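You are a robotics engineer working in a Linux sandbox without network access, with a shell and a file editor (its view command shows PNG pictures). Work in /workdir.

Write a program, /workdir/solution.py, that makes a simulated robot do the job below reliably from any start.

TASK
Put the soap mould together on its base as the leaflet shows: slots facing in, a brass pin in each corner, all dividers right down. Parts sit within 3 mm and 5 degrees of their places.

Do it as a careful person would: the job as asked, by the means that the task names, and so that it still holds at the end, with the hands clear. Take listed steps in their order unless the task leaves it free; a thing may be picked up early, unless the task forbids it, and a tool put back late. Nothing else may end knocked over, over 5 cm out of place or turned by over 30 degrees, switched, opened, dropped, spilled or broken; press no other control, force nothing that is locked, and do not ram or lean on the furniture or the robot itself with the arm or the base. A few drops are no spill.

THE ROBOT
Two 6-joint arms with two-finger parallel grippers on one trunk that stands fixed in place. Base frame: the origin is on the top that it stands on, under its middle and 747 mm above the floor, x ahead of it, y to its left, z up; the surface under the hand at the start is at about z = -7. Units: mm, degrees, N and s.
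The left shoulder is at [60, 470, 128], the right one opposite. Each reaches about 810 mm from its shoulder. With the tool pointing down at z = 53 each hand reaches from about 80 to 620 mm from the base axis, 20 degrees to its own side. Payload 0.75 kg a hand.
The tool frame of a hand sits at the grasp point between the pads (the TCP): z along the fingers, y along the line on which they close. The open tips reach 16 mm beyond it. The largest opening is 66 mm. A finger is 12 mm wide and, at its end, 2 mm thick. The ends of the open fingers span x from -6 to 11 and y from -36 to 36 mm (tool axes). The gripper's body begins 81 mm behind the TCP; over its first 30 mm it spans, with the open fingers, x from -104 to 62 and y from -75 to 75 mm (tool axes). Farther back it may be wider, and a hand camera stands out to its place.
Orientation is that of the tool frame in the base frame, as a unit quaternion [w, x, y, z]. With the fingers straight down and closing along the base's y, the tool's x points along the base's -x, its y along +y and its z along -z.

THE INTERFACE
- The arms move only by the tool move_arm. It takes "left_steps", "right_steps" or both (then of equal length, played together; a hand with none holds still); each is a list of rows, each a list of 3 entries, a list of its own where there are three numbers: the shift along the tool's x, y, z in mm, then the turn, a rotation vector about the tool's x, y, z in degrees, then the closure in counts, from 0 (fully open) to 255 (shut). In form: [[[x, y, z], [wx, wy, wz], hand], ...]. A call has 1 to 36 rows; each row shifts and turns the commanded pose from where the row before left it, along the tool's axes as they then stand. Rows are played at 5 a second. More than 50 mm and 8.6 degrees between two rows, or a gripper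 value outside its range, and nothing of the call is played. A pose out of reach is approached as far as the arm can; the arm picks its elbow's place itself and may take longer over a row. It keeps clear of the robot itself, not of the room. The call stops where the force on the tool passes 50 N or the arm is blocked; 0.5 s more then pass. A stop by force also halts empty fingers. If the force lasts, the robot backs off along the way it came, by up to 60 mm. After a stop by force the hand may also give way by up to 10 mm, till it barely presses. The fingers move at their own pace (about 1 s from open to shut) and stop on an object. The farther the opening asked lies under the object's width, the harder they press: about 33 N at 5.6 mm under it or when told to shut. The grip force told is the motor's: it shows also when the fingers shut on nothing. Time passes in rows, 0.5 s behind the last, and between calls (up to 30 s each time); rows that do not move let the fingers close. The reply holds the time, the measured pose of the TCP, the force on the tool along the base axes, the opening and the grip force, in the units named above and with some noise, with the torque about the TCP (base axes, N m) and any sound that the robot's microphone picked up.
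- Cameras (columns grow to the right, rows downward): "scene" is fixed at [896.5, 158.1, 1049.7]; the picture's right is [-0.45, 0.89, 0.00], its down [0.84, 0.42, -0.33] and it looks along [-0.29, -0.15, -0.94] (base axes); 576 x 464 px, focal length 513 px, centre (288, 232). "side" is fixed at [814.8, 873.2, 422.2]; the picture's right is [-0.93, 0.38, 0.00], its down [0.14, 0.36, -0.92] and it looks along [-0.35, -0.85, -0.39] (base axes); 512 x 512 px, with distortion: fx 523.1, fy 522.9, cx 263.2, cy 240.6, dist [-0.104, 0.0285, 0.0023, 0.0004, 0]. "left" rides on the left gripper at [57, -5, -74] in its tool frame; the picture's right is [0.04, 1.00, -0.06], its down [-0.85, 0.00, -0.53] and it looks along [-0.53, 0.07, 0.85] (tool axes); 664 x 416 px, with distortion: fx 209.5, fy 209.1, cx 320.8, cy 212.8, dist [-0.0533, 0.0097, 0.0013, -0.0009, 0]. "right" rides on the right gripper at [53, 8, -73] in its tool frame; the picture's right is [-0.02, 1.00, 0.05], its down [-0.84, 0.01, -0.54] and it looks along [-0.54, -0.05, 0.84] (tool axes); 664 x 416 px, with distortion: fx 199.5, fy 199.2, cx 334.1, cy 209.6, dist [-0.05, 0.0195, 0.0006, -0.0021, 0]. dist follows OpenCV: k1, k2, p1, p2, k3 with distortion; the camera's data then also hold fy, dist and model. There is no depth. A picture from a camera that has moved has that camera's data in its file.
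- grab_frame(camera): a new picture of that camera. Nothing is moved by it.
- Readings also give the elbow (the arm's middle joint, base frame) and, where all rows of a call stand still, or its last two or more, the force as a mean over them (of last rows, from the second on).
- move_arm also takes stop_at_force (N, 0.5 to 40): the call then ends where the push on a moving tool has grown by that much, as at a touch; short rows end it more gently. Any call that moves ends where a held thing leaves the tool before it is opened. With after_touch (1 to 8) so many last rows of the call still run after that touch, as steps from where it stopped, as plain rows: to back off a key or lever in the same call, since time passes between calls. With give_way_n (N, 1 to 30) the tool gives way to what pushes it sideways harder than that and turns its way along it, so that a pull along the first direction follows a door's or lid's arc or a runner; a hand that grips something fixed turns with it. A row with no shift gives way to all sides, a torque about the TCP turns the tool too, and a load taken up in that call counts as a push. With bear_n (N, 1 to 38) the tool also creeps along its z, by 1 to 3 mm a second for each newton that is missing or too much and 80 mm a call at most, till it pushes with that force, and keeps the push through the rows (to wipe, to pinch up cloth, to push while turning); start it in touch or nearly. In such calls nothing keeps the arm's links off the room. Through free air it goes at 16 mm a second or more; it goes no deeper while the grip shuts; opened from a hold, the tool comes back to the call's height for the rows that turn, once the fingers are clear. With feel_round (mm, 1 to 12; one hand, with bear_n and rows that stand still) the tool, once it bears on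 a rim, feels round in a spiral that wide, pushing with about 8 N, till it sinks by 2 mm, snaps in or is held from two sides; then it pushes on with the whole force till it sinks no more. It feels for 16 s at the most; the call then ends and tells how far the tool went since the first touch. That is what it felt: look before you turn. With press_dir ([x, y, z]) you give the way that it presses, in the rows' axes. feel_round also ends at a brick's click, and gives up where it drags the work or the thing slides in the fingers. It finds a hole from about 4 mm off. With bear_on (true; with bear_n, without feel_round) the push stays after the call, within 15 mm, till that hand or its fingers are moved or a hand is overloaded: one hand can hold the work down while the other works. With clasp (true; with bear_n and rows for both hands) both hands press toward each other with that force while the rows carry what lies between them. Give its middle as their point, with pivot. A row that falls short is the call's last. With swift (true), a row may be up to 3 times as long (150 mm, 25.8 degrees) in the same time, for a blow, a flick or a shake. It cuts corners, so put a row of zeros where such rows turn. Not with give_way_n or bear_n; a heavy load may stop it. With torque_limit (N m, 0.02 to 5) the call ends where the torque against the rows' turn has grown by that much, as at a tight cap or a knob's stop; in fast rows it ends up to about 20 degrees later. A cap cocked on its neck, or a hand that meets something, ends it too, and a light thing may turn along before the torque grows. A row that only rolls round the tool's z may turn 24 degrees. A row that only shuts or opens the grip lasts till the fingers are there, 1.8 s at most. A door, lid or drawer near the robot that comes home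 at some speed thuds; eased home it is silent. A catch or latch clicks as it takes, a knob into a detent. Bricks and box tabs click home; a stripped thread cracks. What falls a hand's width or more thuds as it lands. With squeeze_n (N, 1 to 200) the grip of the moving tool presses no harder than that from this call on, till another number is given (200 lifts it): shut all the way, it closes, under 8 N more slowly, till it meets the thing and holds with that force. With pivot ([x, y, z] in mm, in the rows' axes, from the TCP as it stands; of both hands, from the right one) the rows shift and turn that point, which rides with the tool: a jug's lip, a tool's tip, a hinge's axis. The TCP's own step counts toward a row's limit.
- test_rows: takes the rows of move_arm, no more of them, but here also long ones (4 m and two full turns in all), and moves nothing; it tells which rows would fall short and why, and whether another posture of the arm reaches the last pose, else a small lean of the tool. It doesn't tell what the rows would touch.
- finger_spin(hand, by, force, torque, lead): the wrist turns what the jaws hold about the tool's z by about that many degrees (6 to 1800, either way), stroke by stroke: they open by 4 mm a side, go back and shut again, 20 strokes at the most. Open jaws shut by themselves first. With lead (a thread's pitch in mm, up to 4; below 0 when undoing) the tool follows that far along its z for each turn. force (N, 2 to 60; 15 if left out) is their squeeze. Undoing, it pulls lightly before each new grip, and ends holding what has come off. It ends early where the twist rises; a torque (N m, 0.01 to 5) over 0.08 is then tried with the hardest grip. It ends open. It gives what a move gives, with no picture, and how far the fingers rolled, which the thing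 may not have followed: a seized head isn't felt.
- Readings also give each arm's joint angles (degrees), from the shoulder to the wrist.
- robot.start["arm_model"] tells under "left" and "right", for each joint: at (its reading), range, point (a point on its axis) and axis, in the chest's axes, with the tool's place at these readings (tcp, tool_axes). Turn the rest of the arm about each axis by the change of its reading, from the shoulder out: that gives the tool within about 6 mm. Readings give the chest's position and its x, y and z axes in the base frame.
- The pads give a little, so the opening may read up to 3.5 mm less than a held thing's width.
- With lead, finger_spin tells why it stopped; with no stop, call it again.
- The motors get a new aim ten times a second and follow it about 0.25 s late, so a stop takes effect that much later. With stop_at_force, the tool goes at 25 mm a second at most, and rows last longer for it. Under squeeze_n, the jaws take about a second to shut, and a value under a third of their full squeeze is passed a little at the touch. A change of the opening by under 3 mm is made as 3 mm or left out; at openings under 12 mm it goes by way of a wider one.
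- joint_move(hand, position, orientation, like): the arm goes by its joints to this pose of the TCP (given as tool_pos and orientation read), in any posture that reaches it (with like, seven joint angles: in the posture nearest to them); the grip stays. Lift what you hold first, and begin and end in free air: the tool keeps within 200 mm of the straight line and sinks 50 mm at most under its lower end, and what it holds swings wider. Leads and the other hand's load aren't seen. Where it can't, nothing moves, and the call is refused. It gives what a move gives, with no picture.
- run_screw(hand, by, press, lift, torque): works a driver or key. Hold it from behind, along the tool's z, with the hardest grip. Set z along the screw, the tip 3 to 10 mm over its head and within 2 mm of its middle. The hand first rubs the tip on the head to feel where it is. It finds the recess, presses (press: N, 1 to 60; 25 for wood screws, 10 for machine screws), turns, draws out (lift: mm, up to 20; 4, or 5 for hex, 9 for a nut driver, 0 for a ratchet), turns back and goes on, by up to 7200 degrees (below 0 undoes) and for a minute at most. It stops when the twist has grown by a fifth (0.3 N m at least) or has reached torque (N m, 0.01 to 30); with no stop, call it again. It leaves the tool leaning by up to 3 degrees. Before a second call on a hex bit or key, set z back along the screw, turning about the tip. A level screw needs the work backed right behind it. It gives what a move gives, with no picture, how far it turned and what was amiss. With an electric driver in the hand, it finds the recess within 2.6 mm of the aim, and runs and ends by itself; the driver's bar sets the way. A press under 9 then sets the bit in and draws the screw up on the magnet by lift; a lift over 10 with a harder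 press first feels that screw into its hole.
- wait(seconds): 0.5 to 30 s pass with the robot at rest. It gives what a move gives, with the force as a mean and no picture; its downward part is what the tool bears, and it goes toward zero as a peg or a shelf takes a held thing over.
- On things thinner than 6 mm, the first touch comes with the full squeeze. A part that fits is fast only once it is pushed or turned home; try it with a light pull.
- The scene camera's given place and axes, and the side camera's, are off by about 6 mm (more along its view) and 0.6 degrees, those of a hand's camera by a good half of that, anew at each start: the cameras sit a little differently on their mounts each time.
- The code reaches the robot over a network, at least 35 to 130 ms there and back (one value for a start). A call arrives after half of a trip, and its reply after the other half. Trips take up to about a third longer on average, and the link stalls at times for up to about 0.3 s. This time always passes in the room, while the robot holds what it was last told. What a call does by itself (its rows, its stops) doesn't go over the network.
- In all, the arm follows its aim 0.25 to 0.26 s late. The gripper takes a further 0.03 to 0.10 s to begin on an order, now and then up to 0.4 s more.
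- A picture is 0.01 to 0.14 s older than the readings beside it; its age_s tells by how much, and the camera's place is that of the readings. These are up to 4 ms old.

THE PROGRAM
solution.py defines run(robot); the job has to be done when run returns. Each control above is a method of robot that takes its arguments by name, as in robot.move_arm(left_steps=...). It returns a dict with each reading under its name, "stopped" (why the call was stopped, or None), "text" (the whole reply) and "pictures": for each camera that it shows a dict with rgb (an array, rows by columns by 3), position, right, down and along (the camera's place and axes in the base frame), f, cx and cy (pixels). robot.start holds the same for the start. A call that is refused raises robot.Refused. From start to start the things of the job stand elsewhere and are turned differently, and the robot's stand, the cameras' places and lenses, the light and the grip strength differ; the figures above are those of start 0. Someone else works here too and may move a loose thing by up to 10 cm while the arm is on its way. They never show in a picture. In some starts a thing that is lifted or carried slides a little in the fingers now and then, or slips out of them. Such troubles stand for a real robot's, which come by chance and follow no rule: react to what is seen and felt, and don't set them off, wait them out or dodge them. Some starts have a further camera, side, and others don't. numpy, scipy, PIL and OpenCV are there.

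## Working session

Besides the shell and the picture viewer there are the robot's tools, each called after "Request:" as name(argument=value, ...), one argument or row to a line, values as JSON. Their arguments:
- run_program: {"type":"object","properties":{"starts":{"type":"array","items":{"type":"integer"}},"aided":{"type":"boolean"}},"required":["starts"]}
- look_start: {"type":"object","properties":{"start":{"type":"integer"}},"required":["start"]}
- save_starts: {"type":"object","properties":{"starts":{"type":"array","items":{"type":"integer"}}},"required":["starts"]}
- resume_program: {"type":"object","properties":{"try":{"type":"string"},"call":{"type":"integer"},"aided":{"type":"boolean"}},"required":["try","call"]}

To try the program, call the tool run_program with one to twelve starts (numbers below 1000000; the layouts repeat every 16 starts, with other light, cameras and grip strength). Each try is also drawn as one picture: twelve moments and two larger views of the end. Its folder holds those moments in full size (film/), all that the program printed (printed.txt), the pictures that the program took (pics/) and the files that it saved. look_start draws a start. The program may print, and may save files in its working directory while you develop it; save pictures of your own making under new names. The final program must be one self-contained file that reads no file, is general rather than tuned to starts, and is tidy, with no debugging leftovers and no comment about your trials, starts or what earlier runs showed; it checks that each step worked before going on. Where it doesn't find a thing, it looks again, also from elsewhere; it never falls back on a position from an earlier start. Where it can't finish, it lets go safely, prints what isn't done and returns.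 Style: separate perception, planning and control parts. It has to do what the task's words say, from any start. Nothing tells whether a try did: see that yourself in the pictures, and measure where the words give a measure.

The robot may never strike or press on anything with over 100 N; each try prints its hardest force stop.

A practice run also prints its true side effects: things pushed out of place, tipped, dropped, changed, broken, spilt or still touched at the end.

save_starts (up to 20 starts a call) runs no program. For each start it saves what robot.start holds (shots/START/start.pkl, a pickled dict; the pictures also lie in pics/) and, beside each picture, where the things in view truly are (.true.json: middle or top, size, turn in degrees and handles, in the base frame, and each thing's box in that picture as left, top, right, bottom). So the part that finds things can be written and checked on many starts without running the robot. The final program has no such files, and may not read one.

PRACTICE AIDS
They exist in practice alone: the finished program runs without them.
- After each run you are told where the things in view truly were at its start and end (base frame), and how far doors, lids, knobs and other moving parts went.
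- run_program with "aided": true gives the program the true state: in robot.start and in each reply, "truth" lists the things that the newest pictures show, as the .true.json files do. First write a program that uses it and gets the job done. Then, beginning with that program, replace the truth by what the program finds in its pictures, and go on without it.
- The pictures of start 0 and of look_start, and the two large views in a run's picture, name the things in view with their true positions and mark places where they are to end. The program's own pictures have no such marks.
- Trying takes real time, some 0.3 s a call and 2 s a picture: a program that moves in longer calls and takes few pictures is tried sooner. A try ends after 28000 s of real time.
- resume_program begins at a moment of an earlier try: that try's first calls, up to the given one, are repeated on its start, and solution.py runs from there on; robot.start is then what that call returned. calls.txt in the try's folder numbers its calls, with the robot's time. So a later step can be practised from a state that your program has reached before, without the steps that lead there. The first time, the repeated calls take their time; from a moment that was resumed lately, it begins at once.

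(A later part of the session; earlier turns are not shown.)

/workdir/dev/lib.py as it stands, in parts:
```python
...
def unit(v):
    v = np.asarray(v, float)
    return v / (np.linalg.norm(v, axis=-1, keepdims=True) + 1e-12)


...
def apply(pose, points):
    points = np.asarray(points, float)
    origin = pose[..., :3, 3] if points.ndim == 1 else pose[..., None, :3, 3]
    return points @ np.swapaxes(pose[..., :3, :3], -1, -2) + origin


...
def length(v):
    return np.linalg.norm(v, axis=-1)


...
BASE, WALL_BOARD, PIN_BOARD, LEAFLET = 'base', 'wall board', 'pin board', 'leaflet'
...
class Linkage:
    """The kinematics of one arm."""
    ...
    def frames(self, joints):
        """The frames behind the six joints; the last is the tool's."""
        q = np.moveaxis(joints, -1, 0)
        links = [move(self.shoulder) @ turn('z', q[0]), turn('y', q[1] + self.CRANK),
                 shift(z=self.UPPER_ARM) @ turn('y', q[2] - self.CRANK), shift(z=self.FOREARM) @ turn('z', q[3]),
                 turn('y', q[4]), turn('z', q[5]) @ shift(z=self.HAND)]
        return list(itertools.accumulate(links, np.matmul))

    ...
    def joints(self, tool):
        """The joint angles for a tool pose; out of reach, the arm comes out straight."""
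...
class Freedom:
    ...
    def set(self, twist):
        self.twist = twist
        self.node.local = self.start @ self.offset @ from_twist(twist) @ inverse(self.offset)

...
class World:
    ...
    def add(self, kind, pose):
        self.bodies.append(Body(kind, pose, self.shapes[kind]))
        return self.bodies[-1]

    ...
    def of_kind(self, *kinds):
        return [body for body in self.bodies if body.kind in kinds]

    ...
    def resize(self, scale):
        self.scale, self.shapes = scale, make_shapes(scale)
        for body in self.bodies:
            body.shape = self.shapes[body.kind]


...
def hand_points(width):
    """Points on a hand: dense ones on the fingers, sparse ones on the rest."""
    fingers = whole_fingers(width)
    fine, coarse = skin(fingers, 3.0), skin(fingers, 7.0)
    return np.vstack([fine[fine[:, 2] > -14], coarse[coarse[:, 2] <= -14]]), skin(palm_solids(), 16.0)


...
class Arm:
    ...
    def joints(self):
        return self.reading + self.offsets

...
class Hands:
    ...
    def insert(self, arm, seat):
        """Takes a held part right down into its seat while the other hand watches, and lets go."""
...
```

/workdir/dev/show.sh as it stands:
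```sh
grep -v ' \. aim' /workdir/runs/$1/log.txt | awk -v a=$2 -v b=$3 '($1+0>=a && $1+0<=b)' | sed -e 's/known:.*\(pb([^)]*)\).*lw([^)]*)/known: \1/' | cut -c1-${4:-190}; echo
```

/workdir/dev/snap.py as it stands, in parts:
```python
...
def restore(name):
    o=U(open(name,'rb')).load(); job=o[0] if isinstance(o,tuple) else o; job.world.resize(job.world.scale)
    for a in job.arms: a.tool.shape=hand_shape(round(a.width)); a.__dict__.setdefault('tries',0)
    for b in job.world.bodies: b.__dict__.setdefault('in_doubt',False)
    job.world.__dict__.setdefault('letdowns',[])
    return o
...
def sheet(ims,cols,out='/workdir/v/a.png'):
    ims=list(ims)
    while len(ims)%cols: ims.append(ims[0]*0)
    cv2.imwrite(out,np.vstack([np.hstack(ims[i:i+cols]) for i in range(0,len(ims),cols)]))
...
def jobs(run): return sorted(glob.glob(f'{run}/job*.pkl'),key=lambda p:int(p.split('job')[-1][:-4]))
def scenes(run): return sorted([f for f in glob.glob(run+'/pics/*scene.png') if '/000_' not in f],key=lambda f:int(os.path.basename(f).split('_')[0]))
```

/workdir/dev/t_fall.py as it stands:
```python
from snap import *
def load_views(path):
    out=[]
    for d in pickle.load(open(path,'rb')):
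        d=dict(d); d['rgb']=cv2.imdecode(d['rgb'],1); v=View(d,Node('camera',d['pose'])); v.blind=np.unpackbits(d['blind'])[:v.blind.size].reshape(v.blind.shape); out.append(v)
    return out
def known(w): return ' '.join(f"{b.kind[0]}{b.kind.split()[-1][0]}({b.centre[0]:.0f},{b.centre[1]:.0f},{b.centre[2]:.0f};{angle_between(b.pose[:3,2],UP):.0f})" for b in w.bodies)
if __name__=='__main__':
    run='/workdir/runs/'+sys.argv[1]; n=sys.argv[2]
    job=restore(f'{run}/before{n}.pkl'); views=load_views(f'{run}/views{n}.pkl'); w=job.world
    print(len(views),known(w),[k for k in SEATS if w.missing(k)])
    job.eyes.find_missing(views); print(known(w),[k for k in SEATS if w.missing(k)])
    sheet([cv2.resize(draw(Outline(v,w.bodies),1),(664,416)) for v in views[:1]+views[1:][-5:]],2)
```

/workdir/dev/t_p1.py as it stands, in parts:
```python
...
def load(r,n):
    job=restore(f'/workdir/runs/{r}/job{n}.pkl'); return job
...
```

Request:
run_program(
  starts=[16,19,23,24,28,31],
)

```text
start 16: the program ran to its end; ended at 952 s after 378 calls; force stops 0; side effects: none; picture: runs/029_start16/film.png
truly, at the start (base frame, mm): soap mould base middle [542.0, -18.0, 15.0], turned 31.0 degrees; long mould wall middle [552.0, -437.0, 31.0], turned 19.0 degrees; short mould wall middle [503.0, -290.0, 31.0], turned 19.0 degrees; long mould wall middle [535.0, -388.0, 31.0], turned 19.0 degrees; short mould wall middle [486.0, -242.0, 31.0], turned 19.0 degrees; long divider middle [519.0, -339.0, 28.0], turned 19.0 degrees; cross divider middle [324.0, 297.0, 38.0], turned -87.0 degrees; brass corner pin middle [618.0, 240.0, 0.0], turned 53.0 degrees; cross divider middle [390.0, 293.0, 38.0], turned -86.0 degrees; brass corner pin middle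 [553.0, 277.0, 44.0], turned 94.0 degrees; cross divider middle [438.0, 297.0, 38.0], turned -86.0 degrees; brass corner pin middle [549.0, 331.0, 44.0], turned 94.0 degrees; cross divider middle [487.0, 300.0, 38.0], turned -86.0 degrees; brass corner pin middle [518.0, 413.0, 0.0], turned -63.0 degrees; soap mould leaflet middle [203.0, -33.0, 126.0], turned 104.0 degrees; divider board middle [449.0, 297.0, 15.0], turned 94.0 degrees
truly, at the end (base frame, mm): soap mould base middle [542.0, -18.0, 15.0], turned 31.0 degrees; long mould wall middle [551.0, -437.0, 31.0], turned 19.0 degrees; short mould wall middle [502.0, -291.0, 31.0], turned 19.0 degrees; long mould wall middle [535.0, -388.0, 31.0], turned 19.0 degrees; short mould wall middle [486.0, -242.0, 31.0], turned 19.0 degrees; long divider middle [522.0, -339.0, 28.0], turned 19.0 degrees; cross divider middle [324.0, 297.0, 38.0], turned -87.0 degrees; brass corner pin middle [618.0, 240.0, 0.0], turned 53.0 degrees; cross divider middle [359.0, -104.0, 25.0], turned 120.0 degrees; brass corner pin middle [553.0, 277.0, 44.0], turned 94.0 degrees; cross divider middle [218.0, -388.0, 25.0], turned 120.0 degrees; brass corner pin middle [549.0, 331.0, 44.0], turned 94.0 degrees; cross divider middle [217.0, 351.0, 25.0], turned 60.0 degrees; brass corner pin middle [518.0, 413.0, 0.0], turned -63.0 degrees; mould wall board middle [518.0, -339.0, 7.0], turned 109.0 degrees; divider board middle [449.0, 297.0, 15.0], turned 94.0 degrees
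Not done: a long wall is not in its place; a long wall is not in its place; a short wall is not in its place; a short wall is not in its place; a pin is not in its place; a pin is not in its place; a pin is not in its place; a pin is not in its place; a long divider is not in its place; a cross divider is not in its place; a cross divider is not in its place; a cross divider is not in its place; a cross divider is not in its place

start 19: the program ran to its end; ended at 919 s after 353 calls; force stops 0; side effects: none; picture: runs/029_start19/film.png
truly, at the start (base frame, mm): soap mould base middle [499.0, 31.0, 10.0], turned 158.0 degrees; long mould wall middle [496.0, -335.0, 24.0], turned -5.0 degrees; short mould wall middle [507.0, -200.0, 24.0], turned -5.0 degrees; long mould wall middle [500.0, -290.0, 24.0], turned -5.0 degrees; short mould wall middle [511.0, -154.0, 24.0], turned -5.0 degrees; long divider middle [504.0, -245.0, 22.0], turned -5.0 degrees; cross divider middle [331.0, 296.0, 31.0], turned 120.0 degrees; brass corner pin middle [581.0, 270.0, -3.0], turned 52.0 degrees; cross divider middle [370.0, 313.0, 31.0], turned 100.0 degrees; brass corner pin middle [513.0, 316.0, 36.0], turned 82.0 degrees; cross divider middle [411.0, 320.0, 31.0], turned -80.0 degrees; brass corner pin middle [505.0, 362.0, 36.0], turned 100.0 degrees; cross divider middle [441.0, 319.0, 31.0], turned -78.0 degrees; brass corner pin middle [496.0, 407.0, 36.0], turned 46.0 degrees; soap mould leaflet middle [178.0, -103.0, 124.0], turned 94.0 degrees; divider board middle [421.0, 322.0, 10.0], turned 100.0 degrees
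truly, at the end (base frame, mm): soap mould base middle [499.0, 31.0, 10.0], turned 158.0 degrees; long mould wall middle [496.0, -335.0, 24.0], turned -5.0 degrees; short mould wall middle [507.0, -200.0, 24.0], turned -5.0 degrees; long mould wall middle [500.0, -290.0, 24.0], turned -5.0 degrees; short mould wall middle [511.0, -155.0, 24.0], turned -4.0 degrees; long divider middle [504.0, -245.0, 22.0], turned -5.0 degrees; cross divider middle [259.0, -410.0, 19.0], turned -30.0 degrees; brass corner pin middle [581.0, 270.0, -3.0], turned 52.0 degrees; cross divider middle [274.0, -383.0, -7.0], turned 149.0 degrees; brass corner pin middle [513.0, 316.0, 36.0], turned 82.0 degrees; cross divider middle [234.0, 389.0, 19.0], turned 89.0 degrees; brass corner pin middle [504.0, 362.0, 36.0], turned 100.0 degrees; cross divider middle [219.0, 249.0, 19.0], turned 120.0 degrees; brass corner pin middle [496.0, 407.0, 36.0], turned 46.0 degrees; divider board middle [421.0, 322.0, 10.0], turned 100.0 degrees
Not done: a long wall is not in its place; a long wall is not in its place; a short wall is not in its place; a short wall is not in its place; a pin is not in its place; a pin is not in its place; a pin is not in its place; a pin is not in its place; a long divider is not in its place; a cross divider is not in its place; a cross divider is not in its place; a cross divider is not in its place; a cross divider is not in its place

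start 23: the program ran to its end; ended at 1166 s after 483 calls; force stops 1, the hardest at 56 N; side effects: none; picture: runs/029_start23/film.png
truly, at the start (base frame, mm): soap mould base middle [526.0, 68.0, 18.0], turned -159.0 degrees; long mould wall middle [570.0, -316.0, 33.0], turned 1.0 degrees; short mould wall middle [568.0, -173.0, 33.0], turned 1.0 degrees; long mould wall middle [569.0, -268.0, 33.0], turned 1.0 degrees; short mould wall middle [568.0, -126.0, 33.0], turned 1.0 degrees; long divider middle [553.0, -217.0, 30.0], turned 8.0 degrees; cross divider middle [310.0, 321.0, 39.0], turned -82.0 degrees; brass corner pin middle [571.0, 278.0, 4.0], turned -179.0 degrees; cross divider middle [391.0, 322.0, 39.0], turned -86.0 degrees; brass corner pin middle [522.0, 332.0, 45.0], turned 101.0 degrees; cross divider middle [431.0, 332.0, 39.0], turned -76.0 degrees; brass corner pin middle [485.0, 399.0, 16.0], turned -170.0 degrees; cross divider middle [475.0, 342.0, 39.0], turned -78.0 degrees; brass corner pin middle [493.0, 446.0, 18.0], turned 104.0 degrees; soap mould leaflet middle [199.0, 23.0, 131.0], turned 106.0 degrees; divider board middle [425.0, 339.0, 18.0], turned 101.0 degrees
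truly, at the end (base frame, mm): soap mould base middle [526.0, 68.0, 18.0], turned -159.0 degrees; long mould wall middle [570.0, -316.0, 33.0], turned 1.0 degrees; short mould wall middle [568.0, -173.0, 33.0], turned 1.0 degrees; long mould wall middle [569.0, -268.0, 33.0], turned 1.0 degrees; short mould wall middle [568.0, -126.0, 33.0], turned 1.0 degrees; long divider middle [553.0, -217.0, 30.0], turned 8.0 degrees; cross divider middle [311.0, 321.0, 39.0], turned -82.0 degrees; brass corner pin middle [571.0, 278.0, 4.0], turned -179.0 degrees; cross divider middle [494.0, 353.0, 30.0], turned 102.0 degrees; brass corner pin middle [523.0, 332.0, 45.0], turned 101.0 degrees; cross divider middle [639.0, 328.0, 27.0], turned 120.0 degrees; brass corner pin middle [487.0, 399.0, 16.0], turned -171.0 degrees; cross divider middle [239.0, 389.0, 27.0], turned -91.0 degrees; brass corner pin middle [471.0, 479.0, 4.0], turned 137.0 degrees; divider board middle [426.0, 339.0, 18.0], turned 101.0 degrees
Not done: a long wall is not in its place; a long wall is not in its place; a short wall is not in its place; a short wall is not in its place; a pin is not in its place; a pin is not in its place; a pin is not in its place; a pin is not in its place; a long divider is not in its place; a cross divider is not in its place; a cross divider is not in its place; a cross divider is not in its place; a cross divider is not in its place

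start 24: the program ran to its end; ended at 1098 s after 446 calls; force stops 0; side effects: none; picture: runs/029_start24/film.png
truly, at the start (base frame, mm): soap mould base middle [508.0, 128.0, 16.0], turned 156.0 degrees; long mould wall middle [484.0, -270.0, 30.0], turned -8.0 degrees; short mould wall middle [504.0, -135.0, 30.0], turned -8.0 degrees; long mould wall middle [491.0, -225.0, 30.0], turned -8.0 degrees; short mould wall middle [510.0, -90.0, 30.0], turned -8.0 degrees; long divider middle [497.0, -180.0, 28.0], turned -8.0 degrees; cross divider middle [310.0, 411.0, 37.0], turned -62.0 degrees; brass corner pin middle [558.0, 333.0, 3.0], turned 145.0 degrees; cross divider middle [366.0, 415.0, 37.0], turned -80.0 degrees; brass corner pin middle [494.0, 416.0, 42.0], turned 99.0 degrees; cross divider middle [394.0, 424.0, 37.0], turned -81.0 degrees; brass corner pin middle [489.0, 462.0, 42.0], turned 99.0 degrees; cross divider middle [430.0, 441.0, 37.0], turned -88.0 degrees; brass corner pin middle [483.0, 509.0, 42.0], turned 99.0 degrees; soap mould leaflet middle [173.0, 63.0, 130.0], turned 94.0 degrees; divider board middle [403.0, 425.0, 16.0], turned 99.0 degrees
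truly, at the end (base frame, mm): soap mould base middle [508.0, 128.0, 16.0], turned 156.0 degrees; long mould wall middle [484.0, -270.0, 30.0], turned -8.0 degrees; short mould wall middle [504.0, -135.0, 30.0], turned -8.0 degrees; long mould wall middle [491.0, -225.0, 30.0], turned -8.0 degrees; short mould wall middle [510.0, -90.0, 30.0], turned -8.0 degrees; long divider middle [497.0, -180.0, 28.0], turned -8.0 degrees; cross divider middle [311.0, 411.0, 37.0], turned -62.0 degrees; brass corner pin middle [558.0, 333.0, 3.0], turned 145.0 degrees; cross divider middle [537.0, 262.0, 25.0], turned 149.0 degrees; brass corner pin middle [498.0, 416.0, 42.0], turned 99.0 degrees; cross divider middle [295.0, 186.0, 25.0], turned -91.0 degrees; brass corner pin middle [490.0, 462.0, 42.0], turned 99.0 degrees; cross divider middle [373.0, 26.0, 25.0], turned 149.0 degrees; brass corner pin middle [484.0, 510.0, 42.0], turned 99.0 degrees; divider board middle [404.0, 425.0, 16.0], turned 99.0 degrees
Not done: a long wall is not in its place; a long wall is not in its place; a short wall is not in its place; a short wall is not in its place; a pin is not in its place; a pin is not in its place; a pin is not in its place; a pin is not in its place; a long divider is not in its place; a cross divider is not in its place; a cross divider is not in its place; a cross divider is not in its place; a cross divider is not in its place

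start 28: the program ran to its end; ended at 1335 s after 526 calls; force stops 0; side effects: none; picture: runs/029_start28/film.png
truly, at the start (base frame, mm): soap mould base middle [511.0, 98.0, 15.0], turned 3.0 degrees; long mould wall middle [487.0, -334.0, 31.0], turned -26.0 degrees; short mould wall middle [555.0, -199.0, 31.0], turned -27.0 degrees; long mould wall middle [510.0, -289.0, 31.0], turned -27.0 degrees; short mould wall middle [578.0, -155.0, 31.0], turned -27.0 degrees; long divider middle [532.0, -244.0, 28.0], turned -26.0 degrees; cross divider middle [341.0, 350.0, 38.0], turned -86.0 degrees; brass corner pin middle [585.0, 278.0, 14.0], turned 2.0 degrees; cross divider middle [404.0, 352.0, 38.0], turned -90.0 degrees; brass corner pin middle [561.0, 326.0, 44.0], turned 90.0 degrees; cross divider middle [451.0, 352.0, 38.0], turned -90.0 degrees; brass corner pin middle [561.0, 378.0, 44.0], turned 90.0 degrees; cross divider middle [498.0, 352.0, 38.0], turned 107.0 degrees; brass corner pin middle [544.0, 495.0, 1.0], turned -29.0 degrees; divider board middle [462.0, 352.0, 15.0], turned 90.0 degrees
truly, at the end (base frame, mm): soap mould base middle [511.0, 98.0, 15.0], turned 3.0 degrees; long mould wall middle [487.0, -334.0, 31.0], turned -26.0 degrees; short mould wall middle [555.0, -199.0, 31.0], turned -27.0 degrees; long mould wall middle [510.0, -289.0, 31.0], turned -27.0 degrees; short mould wall middle [578.0, -155.0, 31.0], turned -27.0 degrees; long divider middle [532.0, -244.0, 28.0], turned -26.0 degrees; cross divider middle [341.0, 126.0, 19.0], turned -87.0 degrees; brass corner pin middle [585.0, 278.0, 14.0], turned 2.0 degrees; cross divider middle [383.0, -21.0, 24.0], turned 0.0 degrees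; brass corner pin middle [561.0, 326.0, 44.0], turned 90.0 degrees; cross divider middle [262.0, 269.0, 25.0], turned -120.0 degrees; brass corner pin middle [561.0, 379.0, 44.0], turned 90.0 degrees; cross divider middle [221.0, 289.0, 25.0], turned 60.0 degrees; brass corner pin middle [544.0, 495.0, 1.0], turned -29.0 degrees; divider board middle [462.0, 352.0, 15.0], turned 90.0 degrees
Not done: a long wall is not in its place; a long wall is not in its place; a short wall is not in its place; a short wall is not in its place; a pin is not in its place; a pin is not in its place; a pin is not in its place; a pin is not in its place; a long divider is not in its place; a cross divider is not in its place; a cross divider is not in its place; a cross divider is not in its place; a cross divider is not in its place

start 31: the program ran to its end; ended at 1488 s after 538 calls; force stops 0; side effects: none; picture: runs/029_start31/film.png
truly, at the start (base frame, mm): soap mould base middle [492.0, 89.0, 11.0], turned -179.0 degrees; long mould wall middle [510.0, -344.0, 26.0], turned -1.0 degrees; short mould wall middle [514.0, -195.0, 26.0], turned -1.0 degrees; long mould wall middle [512.0, -295.0, 26.0], turned -1.0 degrees; short mould wall middle [515.0, -146.0, 26.0], turned -1.0 degrees; long divider middle [513.0, -245.0, 24.0], turned -1.0 degrees; cross divider middle [314.0, 366.0, 33.0], turned -95.0 degrees; brass corner pin middle [565.0, 324.0, -3.0], turned 177.0 degrees; cross divider middle [360.0, 360.0, 33.0], turned -95.0 degrees; brass corner pin middle [523.0, 355.0, 39.0], turned 92.0 degrees; cross divider middle [414.0, 377.0, 33.0], turned -88.0 degrees; brass corner pin middle [521.0, 408.0, 39.0], turned 92.0 degrees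; cross divider middle [458.0, 359.0, 33.0], turned -113.0 degrees; brass corner pin middle [520.0, 458.0, 39.0], turned 92.0 degrees; soap mould leaflet middle [175.0, 36.0, 123.0], turned 91.0 degrees; divider board middle [424.0, 377.0, 11.0], turned 92.0 degrees
truly, at the end (base frame, mm): soap mould base middle [493.0, 90.0, 11.0], turned -179.0 degrees; long mould wall middle [510.0, -344.0, 26.0], turned -1.0 degrees; short mould wall middle [514.0, -195.0, 26.0], turned -1.0 degrees; long mould wall middle [512.0, -295.0, 26.0], turned -1.0 degrees; short mould wall middle [515.0, -146.0, 26.0], turned -1.0 degrees; long divider middle [513.0, -245.0, 24.0], turned -1.0 degrees; cross divider middle [330.0, -152.0, -8.0], turned -91.0 degrees; brass corner pin middle [565.0, 324.0, -3.0], turned 177.0 degrees; cross divider middle [300.0, 71.0, 21.0], turned 89.0 degrees; brass corner pin middle [486.0, 368.0, 39.0], turned 93.0 degrees; cross divider middle [560.0, 228.0, 21.0], turned -1.0 degrees; brass corner pin middle [483.0, 420.0, 39.0], turned 93.0 degrees; cross divider middle [395.0, 229.0, 21.0], turned -3.0 degrees; brass corner pin middle [482.0, 471.0, 39.0], turned 93.0 degrees; divider board middle [387.0, 389.0, 11.0], turned 93.0 degrees
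Not done: a long wall is not in its place; a long wall is not in its place; a short wall is not in its place; a short wall is not in its place; a pin is not in its place; a pin is not in its place; a pin is not in its place; a pin is not in its place; a long divider is not in its place; a cross divider is not in its place; a cross divider is not in its place; a cross divider is not in its place; a cross divider is not in its place
```

```bash
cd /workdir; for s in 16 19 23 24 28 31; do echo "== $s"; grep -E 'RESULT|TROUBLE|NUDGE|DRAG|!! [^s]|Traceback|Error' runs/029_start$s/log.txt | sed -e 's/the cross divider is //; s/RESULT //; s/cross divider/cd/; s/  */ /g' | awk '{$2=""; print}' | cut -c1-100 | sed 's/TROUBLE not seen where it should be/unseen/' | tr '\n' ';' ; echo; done
```

```text
== 16
111  unseen;123  plan 4.13 squeeze 12 tilt 89.14 z 5.50;138  picked;161  handed;162  TROUBLE the right arm stopped: stopped in row 26 (right hand): the arm was blocked (hand on som;185  TROUBLE the right arm stopped: stopped in row 31 (right hand): the arm was blocked (forearm on ;215  unseen;227  plan 3.90 squeeze 12 tilt 75.71 z 14.32;239  picked;259  handed;270  unseen;281  plan 4.24 squeeze 200 tilt 90.81 z 4.00;293  picked;313  handed;316  !! right hand out of reach, approached as far as the arm can: row 4 (row 4: the arm would meet ;324  unseen;338  plan 5.84 squeeze 12 tilt 57.58 z 29.40;350  picked;367  handed;
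== 19
128  plan 4.59 squeeze 12 tilt 72.16 z 11.90;128  NUDGE left cd@[358.1 210.1 2.6] [358.6 208.3 17.3]/-90/180 [-12.7 -15.4 0.0];135  plan 4.26 squeeze 12 tilt 73.56 z 10.29;146  picked;164  handed;165  !! right hand out of reach, approached as far as the arm can: row 31 (row 31: joint 6 at its en;167  TROUBLE the right arm cannot go straight there;186  !! right hand out of reach, approached as far as the arm can: row 31 (row 31: joint 6 at its en;188  TROUBLE the right arm cannot go straight there;218  unseen;230  plan 5.79 squeeze 200 tilt 75.58 z 10.04;246  picked;264  handed;274  unseen;305  unseen;315  plan 3.81 squeeze 12 tilt 89.93 z 28.42;325  picked;342  handed;352  unseen;
== 23
113  unseen;132  plan 5.46 squeeze 12 tilt 91.14 z 3.44;132  NUDGE left cd@[571.4 416.5 0.9] [577.4 423.4 17.5]/-90/180 [9.9 -17.4 0.0];140  plan 5.47 squeeze 12 tilt 91.86 z 3.35;153  picked;172  handed;184  unseen;197  plan 3.56 squeeze 12 tilt 91.81 z 9.25;206  TROUBLE the right arm stopped: stopped in row 1 (right hand): the force on the tool passed its ;218  plan 3.59 squeeze 200 tilt 88.64 z 7.59;225  !! right hand out of reach, approached as far as the arm can: row 5 (row 5: the arm would meet ;228  picked;249  handed;258  unseen;270  plan 5.62 squeeze 200 tilt 92.31 z 3.50;280  picked;299  handed;310  unseen;322  plan 5.78 squeeze 200 tilt 61.06 z 28.60;334  picked;350  handed;358  unseen;370  plan 4.03 squeeze 200 tilt 90.94 z 2.27;381  picked;394  handed;402  unseen;439  plan 4.15 squeeze 200 tilt 90.75 z 0.38;455  picked;470  handed;
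== 24
123  unseen;134  plan 4.87 squeeze 12 tilt 79.25 z 11.01;134  NUDGE left cd@[450.4 326.5 8.1] [452.2 324.7 23.5]/-90/180 [-18.9 -6.4 0.0];141  plan 4.95 squeeze 12 tilt 76.46 z 10.56;151  picked;170  handed;179  unseen;191  plan 3.99 squeeze 200 tilt 89.84 z 1.04;204  picked;218  handed;226  unseen;237  plan 4.95 squeeze 200 tilt 62.28 z 27.12;249  TROUBLE not between the fingers;260  plan 4.90 squeeze 200 tilt 117.61 z 20.37;275  picked;289  handed;301  unseen;312  plan 3.99 squeeze 200 tilt 88.51 z 2.03;321  picked;335  handed;343  unseen;354  plan 5.37 squeeze 12 tilt 61.93 z 27.18;368  picked;383  handed;391  unseen;403  plan 4.00 squeeze 200 tilt 91.57 z 3.58;413  picked;433  handed;
== 28
110  unseen;143  unseen;153  plan inf squeeze 200 tilt 89.30 z 37.95;153  NUDGE left cd@[552.4 138.7 30.4] [549.1 151.7 46.3]/-90/168 [16.7 10.9 0.0];163  plan inf squeeze 200 tilt 89.96 z 37.80;163  NUDGE left cd@[552.9 138.2 30.2] [549.6 151.2 46.3]/-90/168 [-119.8 -7.4 0.0];170  unseen;184  plan 5.55 squeeze 200 tilt 90.20 z 36.90;194  TROUBLE not between the fingers;204  plan 6.31 squeeze 200 tilt 89.69 z 37.41;213  TROUBLE not between the fingers;225  plan 6.78 squeeze 12 tilt 90.33 z 38.27;235  TROUBLE the cd has slipped out;248  plan inf squeeze 200 tilt 69.75 z 26.45;248  NUDGE left cd@[516.9 348.0 18.9] [523.5 354.0 31.6]/-91/168 [-0.0 80.0 0.0];255  plan 4.33 squeeze 200 tilt 69.99 z 26.89;266  picked;289  handed;300  unseen;312  plan 1.66 squeeze 200 tilt 28.39 z 30.64;314  unseen;326  plan 2.02 squeeze 200 tilt 34.43 z 28.10;336  TROUBLE not between the fingers;348  plan 3.39 squeeze 200 tilt 89.57 z 5.81;350  unseen;362  plan 4.37 squeeze 200 tilt 89.58 z 4.83;363  !! right hand out of reach, approached as far as the arm can: row 23 (row 23: the arm would mee;366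  !! right hand out of reach, approached as far as the arm can: row 1 (row 1: the arm would meet ;368  !! right hand out of reach, approached as far as the arm can: row 8 (row 8: the arm would meet ;369  !! right hand out of reach, approached as far as the arm can: row 9 (row 9: the arm would meet ;371  !! right hand out of reach, approached as far as the arm can: row 8 (row 8: the arm would meet ;372  !! right hand out of reach, approached as far as the arm can: row 9 (row 9: the arm would meet ;374  !! right hand out of reach, approached as far as the arm can: row 9 (row 9: the arm would meet ;375  TROUBLE something is in the way of the cd;379  !! right hand out of reach, approached as far as the arm can: row 18 (row 18: joint 5 at its en;380  !! right hand out of reach, approached as far as the arm can: row 8 (row 8: joint 5 at its end ;388  plan 4.50 squeeze 200 tilt 88.64 z 5.27;389  !! right hand out of reach, approached as far as the arm can: row 15 (row 15: the arm would mee;392  !! right hand out of reach, approached as far as the arm can: row 2 (row 2: the arm would meet ;397  !! right hand out of reach, approached as far as the arm can: row 2 (row 2: the arm would meet ;398  !! right hand out of reach, approached as far as the arm can: row 2 (row 2: the arm would meet ;399  !! right hand out of reach, approached as far as the arm can: row 2 (row 2: the arm would meet ;401  !! right hand out of reach, approached as far as the arm can: row 3 (row 3: the arm would meet ;402  TROUBLE something is in the way of the cd;415  plan 3.97 squeeze 200 tilt 89.76 z 5.14;420  !! right hand out of reach, approached as far as the arm can: row 2 (row 2: the arm would meet ;429  !! right hand out of reach, approached as far as the arm can: row 2 (row 2: the arm would meet ;429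  TROUBLE something is in the way of the cd;442  plan 4.55 squeeze 200 tilt 89.97 z 5.22;443  !! right hand out of reach, approached as far as the arm can: row 4 (row 4: the arm would meet ;446  !! right hand out of reach, approached as far as the arm can: row 1 (row 1: the arm would meet ;447  !! right hand out of reach, approached as far as the arm can: row 6 (row 6: the arm would meet ;448  !! right hand out of reach, approached as far as the arm can: row 4 (row 4: the arm would meet ;449  !! right hand out of reach, approached as far as the arm can: row 5 (row 5: the arm would meet ;451  !! right hand out of reach, approached as far as the arm can: row 4 (row 4: the arm would meet ;452  !! right hand out of reach, approached as far as the arm can: row 5 (row 5: the arm would meet ;453  !! right hand out of reach, approached as far as the arm can: row 5 (row 5: the arm would meet ;454  !! right hand out of reach, approached as far as the arm can: row 5 (row 5: the arm would meet ;455  !! right hand out of reach, approached as far as the arm can: row 8 (row 8: the arm would meet ;456  TROUBLE something is in the way of the cd;469  plan 4.84 squeeze 12 tilt 89.85 z 5.46;477  !! right hand out of reach, approached as far as the arm can: row 6 (row 6: the arm would meet ;480  picked;495  handed;506  unseen;516  plan inf squeeze 200 tilt 90.86 z 37.73;516  NUDGE left cd@[466.9 57.5 30.2] [464.7 53.3 46.3]/-90/168 [-16.6 -11.1 0.0];
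== 31
124  unseen;143  plan inf squeeze 200 tilt 88.03 z 38.21;143  NUDGE left cd@[449.0 52.2 28.2] [449.7 50.4 43.5]/-90/168 [-17.1 -10.4 0.0];150  plan 4.50 squeeze 200 tilt 89.22 z 38.32;163  TROUBLE not between the fingers;177  plan inf squeeze 12 tilt 91.73 z 36.57;177  NUDGE left cd@[448.8 52.4 26.6] [448.9 47.6 43.4]/-90/180 [-14.4 13.9 0.0];185  plan inf squeeze 200 tilt 91.69 z 36.48;185  NUDGE left cd@[448.0 64.4 26.5] [448.3 59.6 43.3]/-90/180 [4.4 19.5 0.0];193  unseen;205  plan inf squeeze 200 tilt 91.12 z 36.80;205  NUDGE left cd@[448.9 52.4 26.8] [446.1 47.6 43.2]/-90/168 [-13.8 -14.4 0.0];213  unseen;228  plan inf squeeze 200 tilt 85.67 z 35.36;228  TROUBLE no cd can be reached;240  plan inf squeeze 200 tilt 85.78 z 4.65;240  NUDGE left cd@[300.1 89.0 -5.4] [294.9 92.3 10.3]/-90/168 [-0.2 20.0 0.0];247  plan inf squeeze 12 tilt 88.59 z 2.31;247  NUDGE left cd@[298.7 108.0 -7.7] [293.6 111.2 8.3]/-90/168 [0.5 -20.0 0.0];254  plan inf squeeze 200 tilt 89.93 z 2.47;254  NUDGE left cd@[300.7 85.7 -7.6] [295.6 88.9 8.7]/-90/168 [-0.6 20.0 0.0];263  plan inf squeeze 12 tilt 90.54 z 2.04;263  NUDGE left cd@[299.7 102.6 -8.0] [294.5 105.8 8.3]/-90/168 [-0.6 20.0 0.0];270  plan inf squeeze 200 tilt 91.11 z 2.65;270  TROUBLE no cd can be reached;284  plan inf squeeze 200 tilt 89.27 z 4.10;284  NUDGE left cd@[299.9 120.5 -5.9] [294.8 123.7 10.2]/-90/168 [-0.6 20.0 0.0];291  plan inf squeeze 200 tilt 91.07 z 3.58;291  NUDGE left cd@[297.4 138.0 -6.4] [292.2 141.1 10.0]/-90/168 [-0.6 20.0 0.0];299  plan inf squeeze 12 tilt 91.54 z 3.23;299  NUDGE left cd@[297.0 157.0 -6.8] [291.9 160.2 9.7]/-90/168 [-0.4 20.0 0.0];306  plan inf squeeze 12 tilt 90.98 z 2.78;306  NUDGE left cd@[298.0 176.0 -7.2] [292.9 179.2 9.1]/-90/168 [-0.5 20.0 0.0];313  plan inf squeeze 200 tilt 91.65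 z 3.31;313  DRAG left pin board@[422.7 378.5 11.7] [-103.1 45.1 18.5]/90/180 16.498486600277385 [384.6 389.;326  plan inf squeeze 12 tilt 91.65 z 3.31;326  TROUBLE no cd can be reached;337  plan inf squeeze 12 tilt 89.33 z 4.07;337  NUDGE left cd@[298.8 192.2 -6.0] [293.6 195.4 10.2]/-90/168 [0.6 -20.0 0.0];345  plan inf squeeze 12 tilt 91.63 z 3.89;345  NUDGE left cd@[299.5 170.4 -6.1] [294.4 173.5 10.3]/-90/168 [-0.7 20.0 0.0];352  plan inf squeeze 12 tilt 92.09 z 3.97;352  NUDGE left cd@[300.2 190.2 -6.1] [295.1 186.5 10.5]/90/168 [13.6 14.6 0.0];359  plan 4.23 squeeze 200 tilt 92.24 z 4.23;368  picked;388  handed;398  unseen;438  unseen;449  plan 3.74 squeeze 12 tilt 89.99 z 30.73;458  picked;473  handed;484  unseen;495  plan 3.91 squeeze 12 tilt 91.18 z 2.45;495  NUDGE right cd@[234.5 -366.6 -7.6] [227.5 -367.4 9.2]/-90/180 [5.0 19.4 0.0];502  plan 3.87 squeeze 12 tilt 89.46 z 3.40;513  picked;528  handed;
```

```bash
cd /workdir; bash dev/show.sh 029_start16 161 162 330;  bash dev/show.sh 029_start16 184 185 330; bash dev/show.sh 029_start19 164 167 300; bash dev/show.sh 029_start23 197 206 200; bash dev/show.sh 029_start28 362 368 330; cat runs/02[5-9]_start*/log.txt | grep -o 'row [0-9]*: [^;]*' | sed 's/row [0-9]*: //; s/-\?[0-9.]* degrees//' | sort | uniq -c | sort -rn | head -20
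```

```text
 161   401  o025 ev 0.28 0.33 d [-0.3 -0.0 0.1 -0.2 -0.5 -0.0] r 1
 161   401 RESULT handed
 161   401 PUT_DOWN right [220.0 -390.0 -3.5]/120/14
 162   413  !! stopped in row 26 (right hand): the arm was blocked (hand on something outside); the commanded pose is now the measured one
 162   413  TROUBLE the right arm stopped: stopped in row 26 (right hand): the arm was blocked (hand on something outside); the commanded pose is now the measured one

 184   472  o027 ev 0.63 0.69 d [-0.4 -0.3 1.3 -0.1 0.5 0.4] r 2 1
 184   472 PUT_DOWN right [220.0 -390.0 -3.5]/120/14
 185   487  !! stopped in row 31 (right hand): the arm was blocked (forearm on something outside); the commanded pose is now the measured one
 185   487  TROUBLE the right arm stopped: stopped in row 31 (right hand): the arm was blocked (forearm on something outside); the commanded pose is now the measured one

 164   417  o025 ev 0.33 0.40 d [-0.3 -0.2 0.4 0.2 -0.1 0.1] r 1
 164   417 RESULT handed
 164   417 PUT_DOWN right [260.0 -410.0 -7.3]/-30/14
 165   430  !! right hand out of reach, approached as far as the arm can: row 31 (row 31: joint 6 at its end (1 is at the shoulder); short by 10.0 mm and 0.0 degrees)
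 167   432  o026 ev 0.35 0.82 d [0.3 -0.0 0.1 0.2 0.5 0.1] r 1
 167   432  TROUBLE the right arm cannot go straight there

 197   498  FIND_MISSING 
 197   498  o030 missing []
 197   498   known: pb(426,339,18;0) cd(311,320,39;0) cd(460,185,-1;91) ld(553,-218,31;0) cd(241,389,27;0) pp(486,399,17;82) pp(523,332,44;1) pp(572,278,5;82) pp(494,446,17;87) ll(220,40,130;0) cd(193
 197   498 RESULT plan 3.56 squeeze 12 tilt 91.81 z 9.25
 197   498 PICK cost 3.6
 197   498  PICK right cross divider@[192.7 -345.6 6.7] g(pad[42.5 -1.0 20.0] z[0.0 1.0 -0.0] x[-1.0 0.0 -0.0] w40.0)
 200   516   o031 ev 0.93 0.00 d [-0.0 0.6 -0.3 1.4 1.2 -0.6] r 3
 202   518   o032 ev 0.93 0.00 d [-0.1 -0.0 -0.0 0.2 0.2 -0.0] r 4
 205   522   TAKE cross divider@[192.6 -345.0 6.4] g(pad[42.5 -1.0 20.0] z[0.0 1.0 -0.0] x[-1.0 0.0 -0.0] w40.0)
 206   524    !! stopped in row 1 (right hand): the force on the tool passed its limit at 56 N (the readings are from after the stop); the commanded pose is now the measured one
 206   524    TROUBLE the right arm stopped: stopped in row 1 (right hand): the force on the tool passed its limit at 56 N (the readings are from after the stop); the commanded pose is now the measure

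 362   942  FIND_MISSING 
 362   942  o054 missing []
 362   942   known: pb(461,352,14;0) pp(544,495,-1;83) pp(561,326,42;1) pp(561,378,42;1) pp(584,279,14;81) ll(201,-45,125;0) cd(176,-357,-3;90)
 362   942 RESULT plan 4.37 squeeze 200 tilt 89.58 z 4.83
 362   942 PICK cost 4.4
 362   942  PICK right cross divider@[175.6 -356.7 -2.7] g(pad[48.5 -3.6 21.2] z[-0.7 0.7 -0.0] x[0.7 0.7 -0.0] w42.4)
 363   960   !! right hand out of reach, approached as far as the arm can: row 23 (row 23: the arm would meet the robot's body; short by 4.0 mm and 6.0 degrees)
 365   961   o055 ev 0.49 0.44 d [-0.6 0.6 -0.0 -0.8 0.4 0.0] r 1
 366   962   !! right hand out of reach, approached as far as the arm can: row 1 (row 1: the arm would meet the robot's body; short by 3.0 mm and 3.0 degrees)
 368   968   !! right hand out of reach, approached as far as the arm can: row 8 (row 8: the arm would meet the robot's body; short by 2.0 mm and 3.0 degrees)

     28 the arm would meet the robot's body
      2 the arm can't take that pose from this posture
      2 joint 6 at its end (1 is at the shoulder)
      2 joint 5 at its end (1 is at the shoulder)
```

```bash
cd /workdir/dev; export OMP_NUM_THREADS=1 OPENBLAS_NUM_THREADS=1; cat > t_self.py <<'E'
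from snap import *
import re
L=Linkage((0,0,128))
def room(q):
    fr=L.frames(q); pts=apply(fr[5],np.vstack(hand_points(30))); e=fr[2][:3,3]; s=fr[0][:3,3]
    t=np.clip((pts-s)@unit(e-s),0,length(e-s)*0.6); up=length(pts-s-t[:,None]*unit(e-s)).min()
    low=pts[pts[:,2]<150]; return up, (length(low[:,:2]).min() if len(low) else 999), length(fr[3][:2,3])
rows=[]
for run in sorted(glob.glob('/workdir/runs/02[5-9]_start*')):
    if not os.path.exists(run+'/joints.pkl'): continue
    bad={int(l.split()[0]) for l in open(run+'/log.txt') if 'would meet' in l}; fs={int(l.split()[0])-1 for l in open(run+'/log.txt') if 'passed its limit' in l}
    for side,c,l,n,ld,r0,w0,d0,t,way,cmd,rd in pickle.load(open(run+'/joints.pkl','rb')):
        if t[2]>128 or c in bad or c in fs: rows.append((run[-11:],c,'FORCE' if c in fs else 'meet' if c in bad else '',n,t,np.array(room(t)),np.abs(t-rd).max()))
seen=set()
for r in rows:
    if r[2] and (r[0],r[1]//12,r[2]) not in seen: seen.add((r[0],r[1]//12,r[2])); print(*r[:-1],'%.1f'%r[-1])
ok=[r for r in rows if not r[2]]; print('tightest fine ones'); seen=set()
for r in sorted(ok,key=lambda r:r[5][0]):
    if (r[0],r[1]//20) not in seen and len(seen)<10: seen.add((r[0],r[1]//20)); print(*r[:-1],'%.1f'%r[-1])
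E
python t_self.py
```

```text
028_start60 439 FORCE 4 [-85.1  -3.6 152.9  63.6  36.4  33.3] [139.9 144.0 194.2] 0.9
029_start16 316 meet 4 [ -21.1   -2.5  148.3   37.7   75.5 -171.4] [ 97.5 100.5 215.2] 1.7
029_start23 205 FORCE 2 [ 57.3 -11.0 149.2  -2.6  41.0 -61.3] [128.0 127.4 201.3] 0.9
029_start23 225 meet 6 [   8.3   -7.8  150.5   26.3   49.3 -132.8] [113.0 110.4 200.4] 2.0
029_start28 363 meet 30 [ -16.5   -6.1  150.1   30.9   71.8 -153.1] [ 85.9  85.2 204.2] 44.5
029_start28 372 meet 10 [ -15.4   -3.9  150.6   31.2   68.8 -153.0] [ 87.7  85.4 204.1] 38.1
029_start28 389 meet 15 [ 56.0 -27.3 153.3  -1.6  52.4 120.0] [ 88.0  87.3 158.3] 3.2
029_start28 397 meet 3 [ 53.5 -24.4 153.8   0.8  49.9 115.9] [ 89.8  88.9 162.3] 3.6
029_start28 420 meet 3 [ 57.0 -22.8 153.2  -0.6  49.4 -59.7] [ 95.4  94.7 167.5] 3.5
029_start28 443 meet 8 [ -0.5 -22.5 153.7  21.4  60.7  50.1] [ 74.0  74.0 166.2] 17.3
029_start28 446 meet 7 [ -1.1 -19.8 154.3  22.0  58.4  48.2] [ 75.8  75.1 168.9] 19.1
029_start28 477 meet 6 [ 58.4 -16.0 155.5   1.1  39.9 120.6] [100.8  99.2 169.9] 1.9
tightest fine ones
029_start31 407  14 [114.1 -45.1 155.1 -34.3  89.8 -57.9] [ 45.7  63.2 111.7] 3.5
027_start58 31  29 [  18.9  -49.6  159.3  -26.2   35.1 -142.2] [51.4 51.3 92.8] 0.6
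026_start42 115  27 [  -2.1  -52.9  155.1  -17.7   44.1 -164.0] [53.8 67.9 90.1] 1.3
029_start19 282  17 [ 77.9 -61.0 154.5 -31.2  80.3 -66.0] [54.1 79.7 66.2] 1.0
027_start53 948  24 [ 66.9 -56.2 149.2   1.0  59.5 164.1] [ 64.3 162.2  83.8] 0.4
029_start16 334  16 [107.9 -43.8 150.0 -29.6  88.2 -40.1] [ 66.5  86.0 123.8] 0.4
029_start28 358  18 [ 88.9 -51.8 152.5 -31.8  79.4 -47.2] [67.4 96.0 96.2] 0.2
027_start58 86  10 [  10.2  -44.4  151.9  -27.3   47.8 -135.8] [ 68.6  79.7 119.2] 0.4
029_start28 444  5 [ -0.5 -22.5 153.7  21.4  60.7  50.1] [ 74.0  74.0 166.2] 17.3
026_start42 30  16 [  21.1  -46.0  157.0  -17.1   28.3 -143.3] [ 75.8  75.7 105.9] 0.6
```

```bash
cd /workdir/dev; export OMP_NUM_THREADS=1 OPENBLAS_NUM_THREADS=1; cat > t_blk2.py <<'E'
from t_fall import *
run='/workdir/runs/029_start16'
J=pickle.load(open(run+'/joints.pkl','rb')); job=restore(jobs(run)[3]); arm=job.arms[1]
print(known(job.world)); L=job.world.of_kind(LEAFLET)[0]; print(apply(L.pose,np.array([(-210,0,0),(-210,135,265)])))
for side,c,l,n,ld,r0,w0,d0,t,way,cmd,rd in J:
    if side=='right' and c in (163,164,186,187):
        fr=arm.linkage.frames(r0+arm.offsets); print(c,r0,[f[:3,3].round().tolist() for f in (fr[2],fr[3],fr[5])],fr[5][:3,0])
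import collections
Q=[]
for run in sorted(glob.glob('/workdir/runs/02[5-8]_start*')):
    for side,c,l,n,ld,r0,w0,d0,t,way,cmd,rd in pickle.load(open(run+'/joints.pkl','rb')):
        if n>3: Q.append((t[0]*(1 if side=='left' else -1),*t[1:],bool(ld)))
Q=np.array(Q)
for k in (0,1): print('loaded' if k else 'empty'); print(np.percentile(Q[Q[:,6]==k,:6],[0,0.2,1,99,99.8,100],axis=0).T)
E
python t_blk2.py; cd ..; python - <<'E'
import sys; sys.path.insert(0,'/workdir/dev')
from snap import *
run='/workdir/runs/029_start16'
print(sorted(os.listdir(run+'/film')))
ims=[cv2.resize(cv2.imread(f),(800,644)) for f in (scenes(run)[0],glob.glob(run+'/pics/000_s*.png')[-1])]
sheet(ims,2)
E
```

```text
bb(542,-20,17;0) pb(451,295,17;0) wb(517,-340,2;0) sw(502,-292,32;1) lw(551,-439,32;1) sw(486,-243,32;1) lw(534,-390,32;0) cd(326,295,40;0) cd(220,350,26;0) ld(517,-340,30;0) pp(519,411,4;82) pp(619,238,2;81) pp(551,328,46;0) pp(554,275,46;0) cd(347,-370,27;14) cd(415,69,-1;91) ll(220,-40,127;0)
[[ 304.5 -244.3   -5.5]
 [ 169.9 -254.4  259.5]]
164 [ 63.0  -7.9 120.9 -38.0  96.5 120.0] [[69.0, -453.0, 434.0], [195.0, -207.0, 318.0], [266.0, -337.0, 185.0]] [-0.5  0.5 -0.7]
187 [ 62.6  -3.8 128.0 -35.7  90.3 125.9] [[79.0, -434.0, 431.0], [194.0, -213.0, 264.0], [255.0, -350.0, 133.0]] [-0.5  0.5 -0.7]
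empty
[[-119.5  -80.3  -70.0   37.2   37.3   37.5]
 [ -56.2  -42.2  -24.8   53.2   56.9   61.2]
 [  27.7   34.4   36.6  148.4  157.4  160.7]
 [-158.7 -141.7  -96.5   98.5  142.9  155.2]
 [  15.7   16.8   19.1  109.0  115.1  118.4]
 [-167.1 -165.1 -163.0  161.7  164.6  167.8]]
loaded
[[ -89.4  -69.4  -64.3   34.9   35.6   37.3]
 [ -31.1  -23.6  -18.7   55.2   56.8   60.9]
 [  22.8   25.6   31.2  141.2  149.8  152.6]
 [-147.7 -124.2  -79.4   81.6  125.7  148.9]
 [  18.4   20.4   25.0  104.7  114.8  118.8]
 [-163.7 -161.6 -156.0  159.6  163.0  167.3]]
['00_0s.png', '01_36s.png', '02_75s.png', '03_115s.png', '04_192s.png', '05_280s.png', '06_377s.png', '07_502s.png', '08_646s.png', '09_744s.png', '10_833s.png', '11_952s.png']
```

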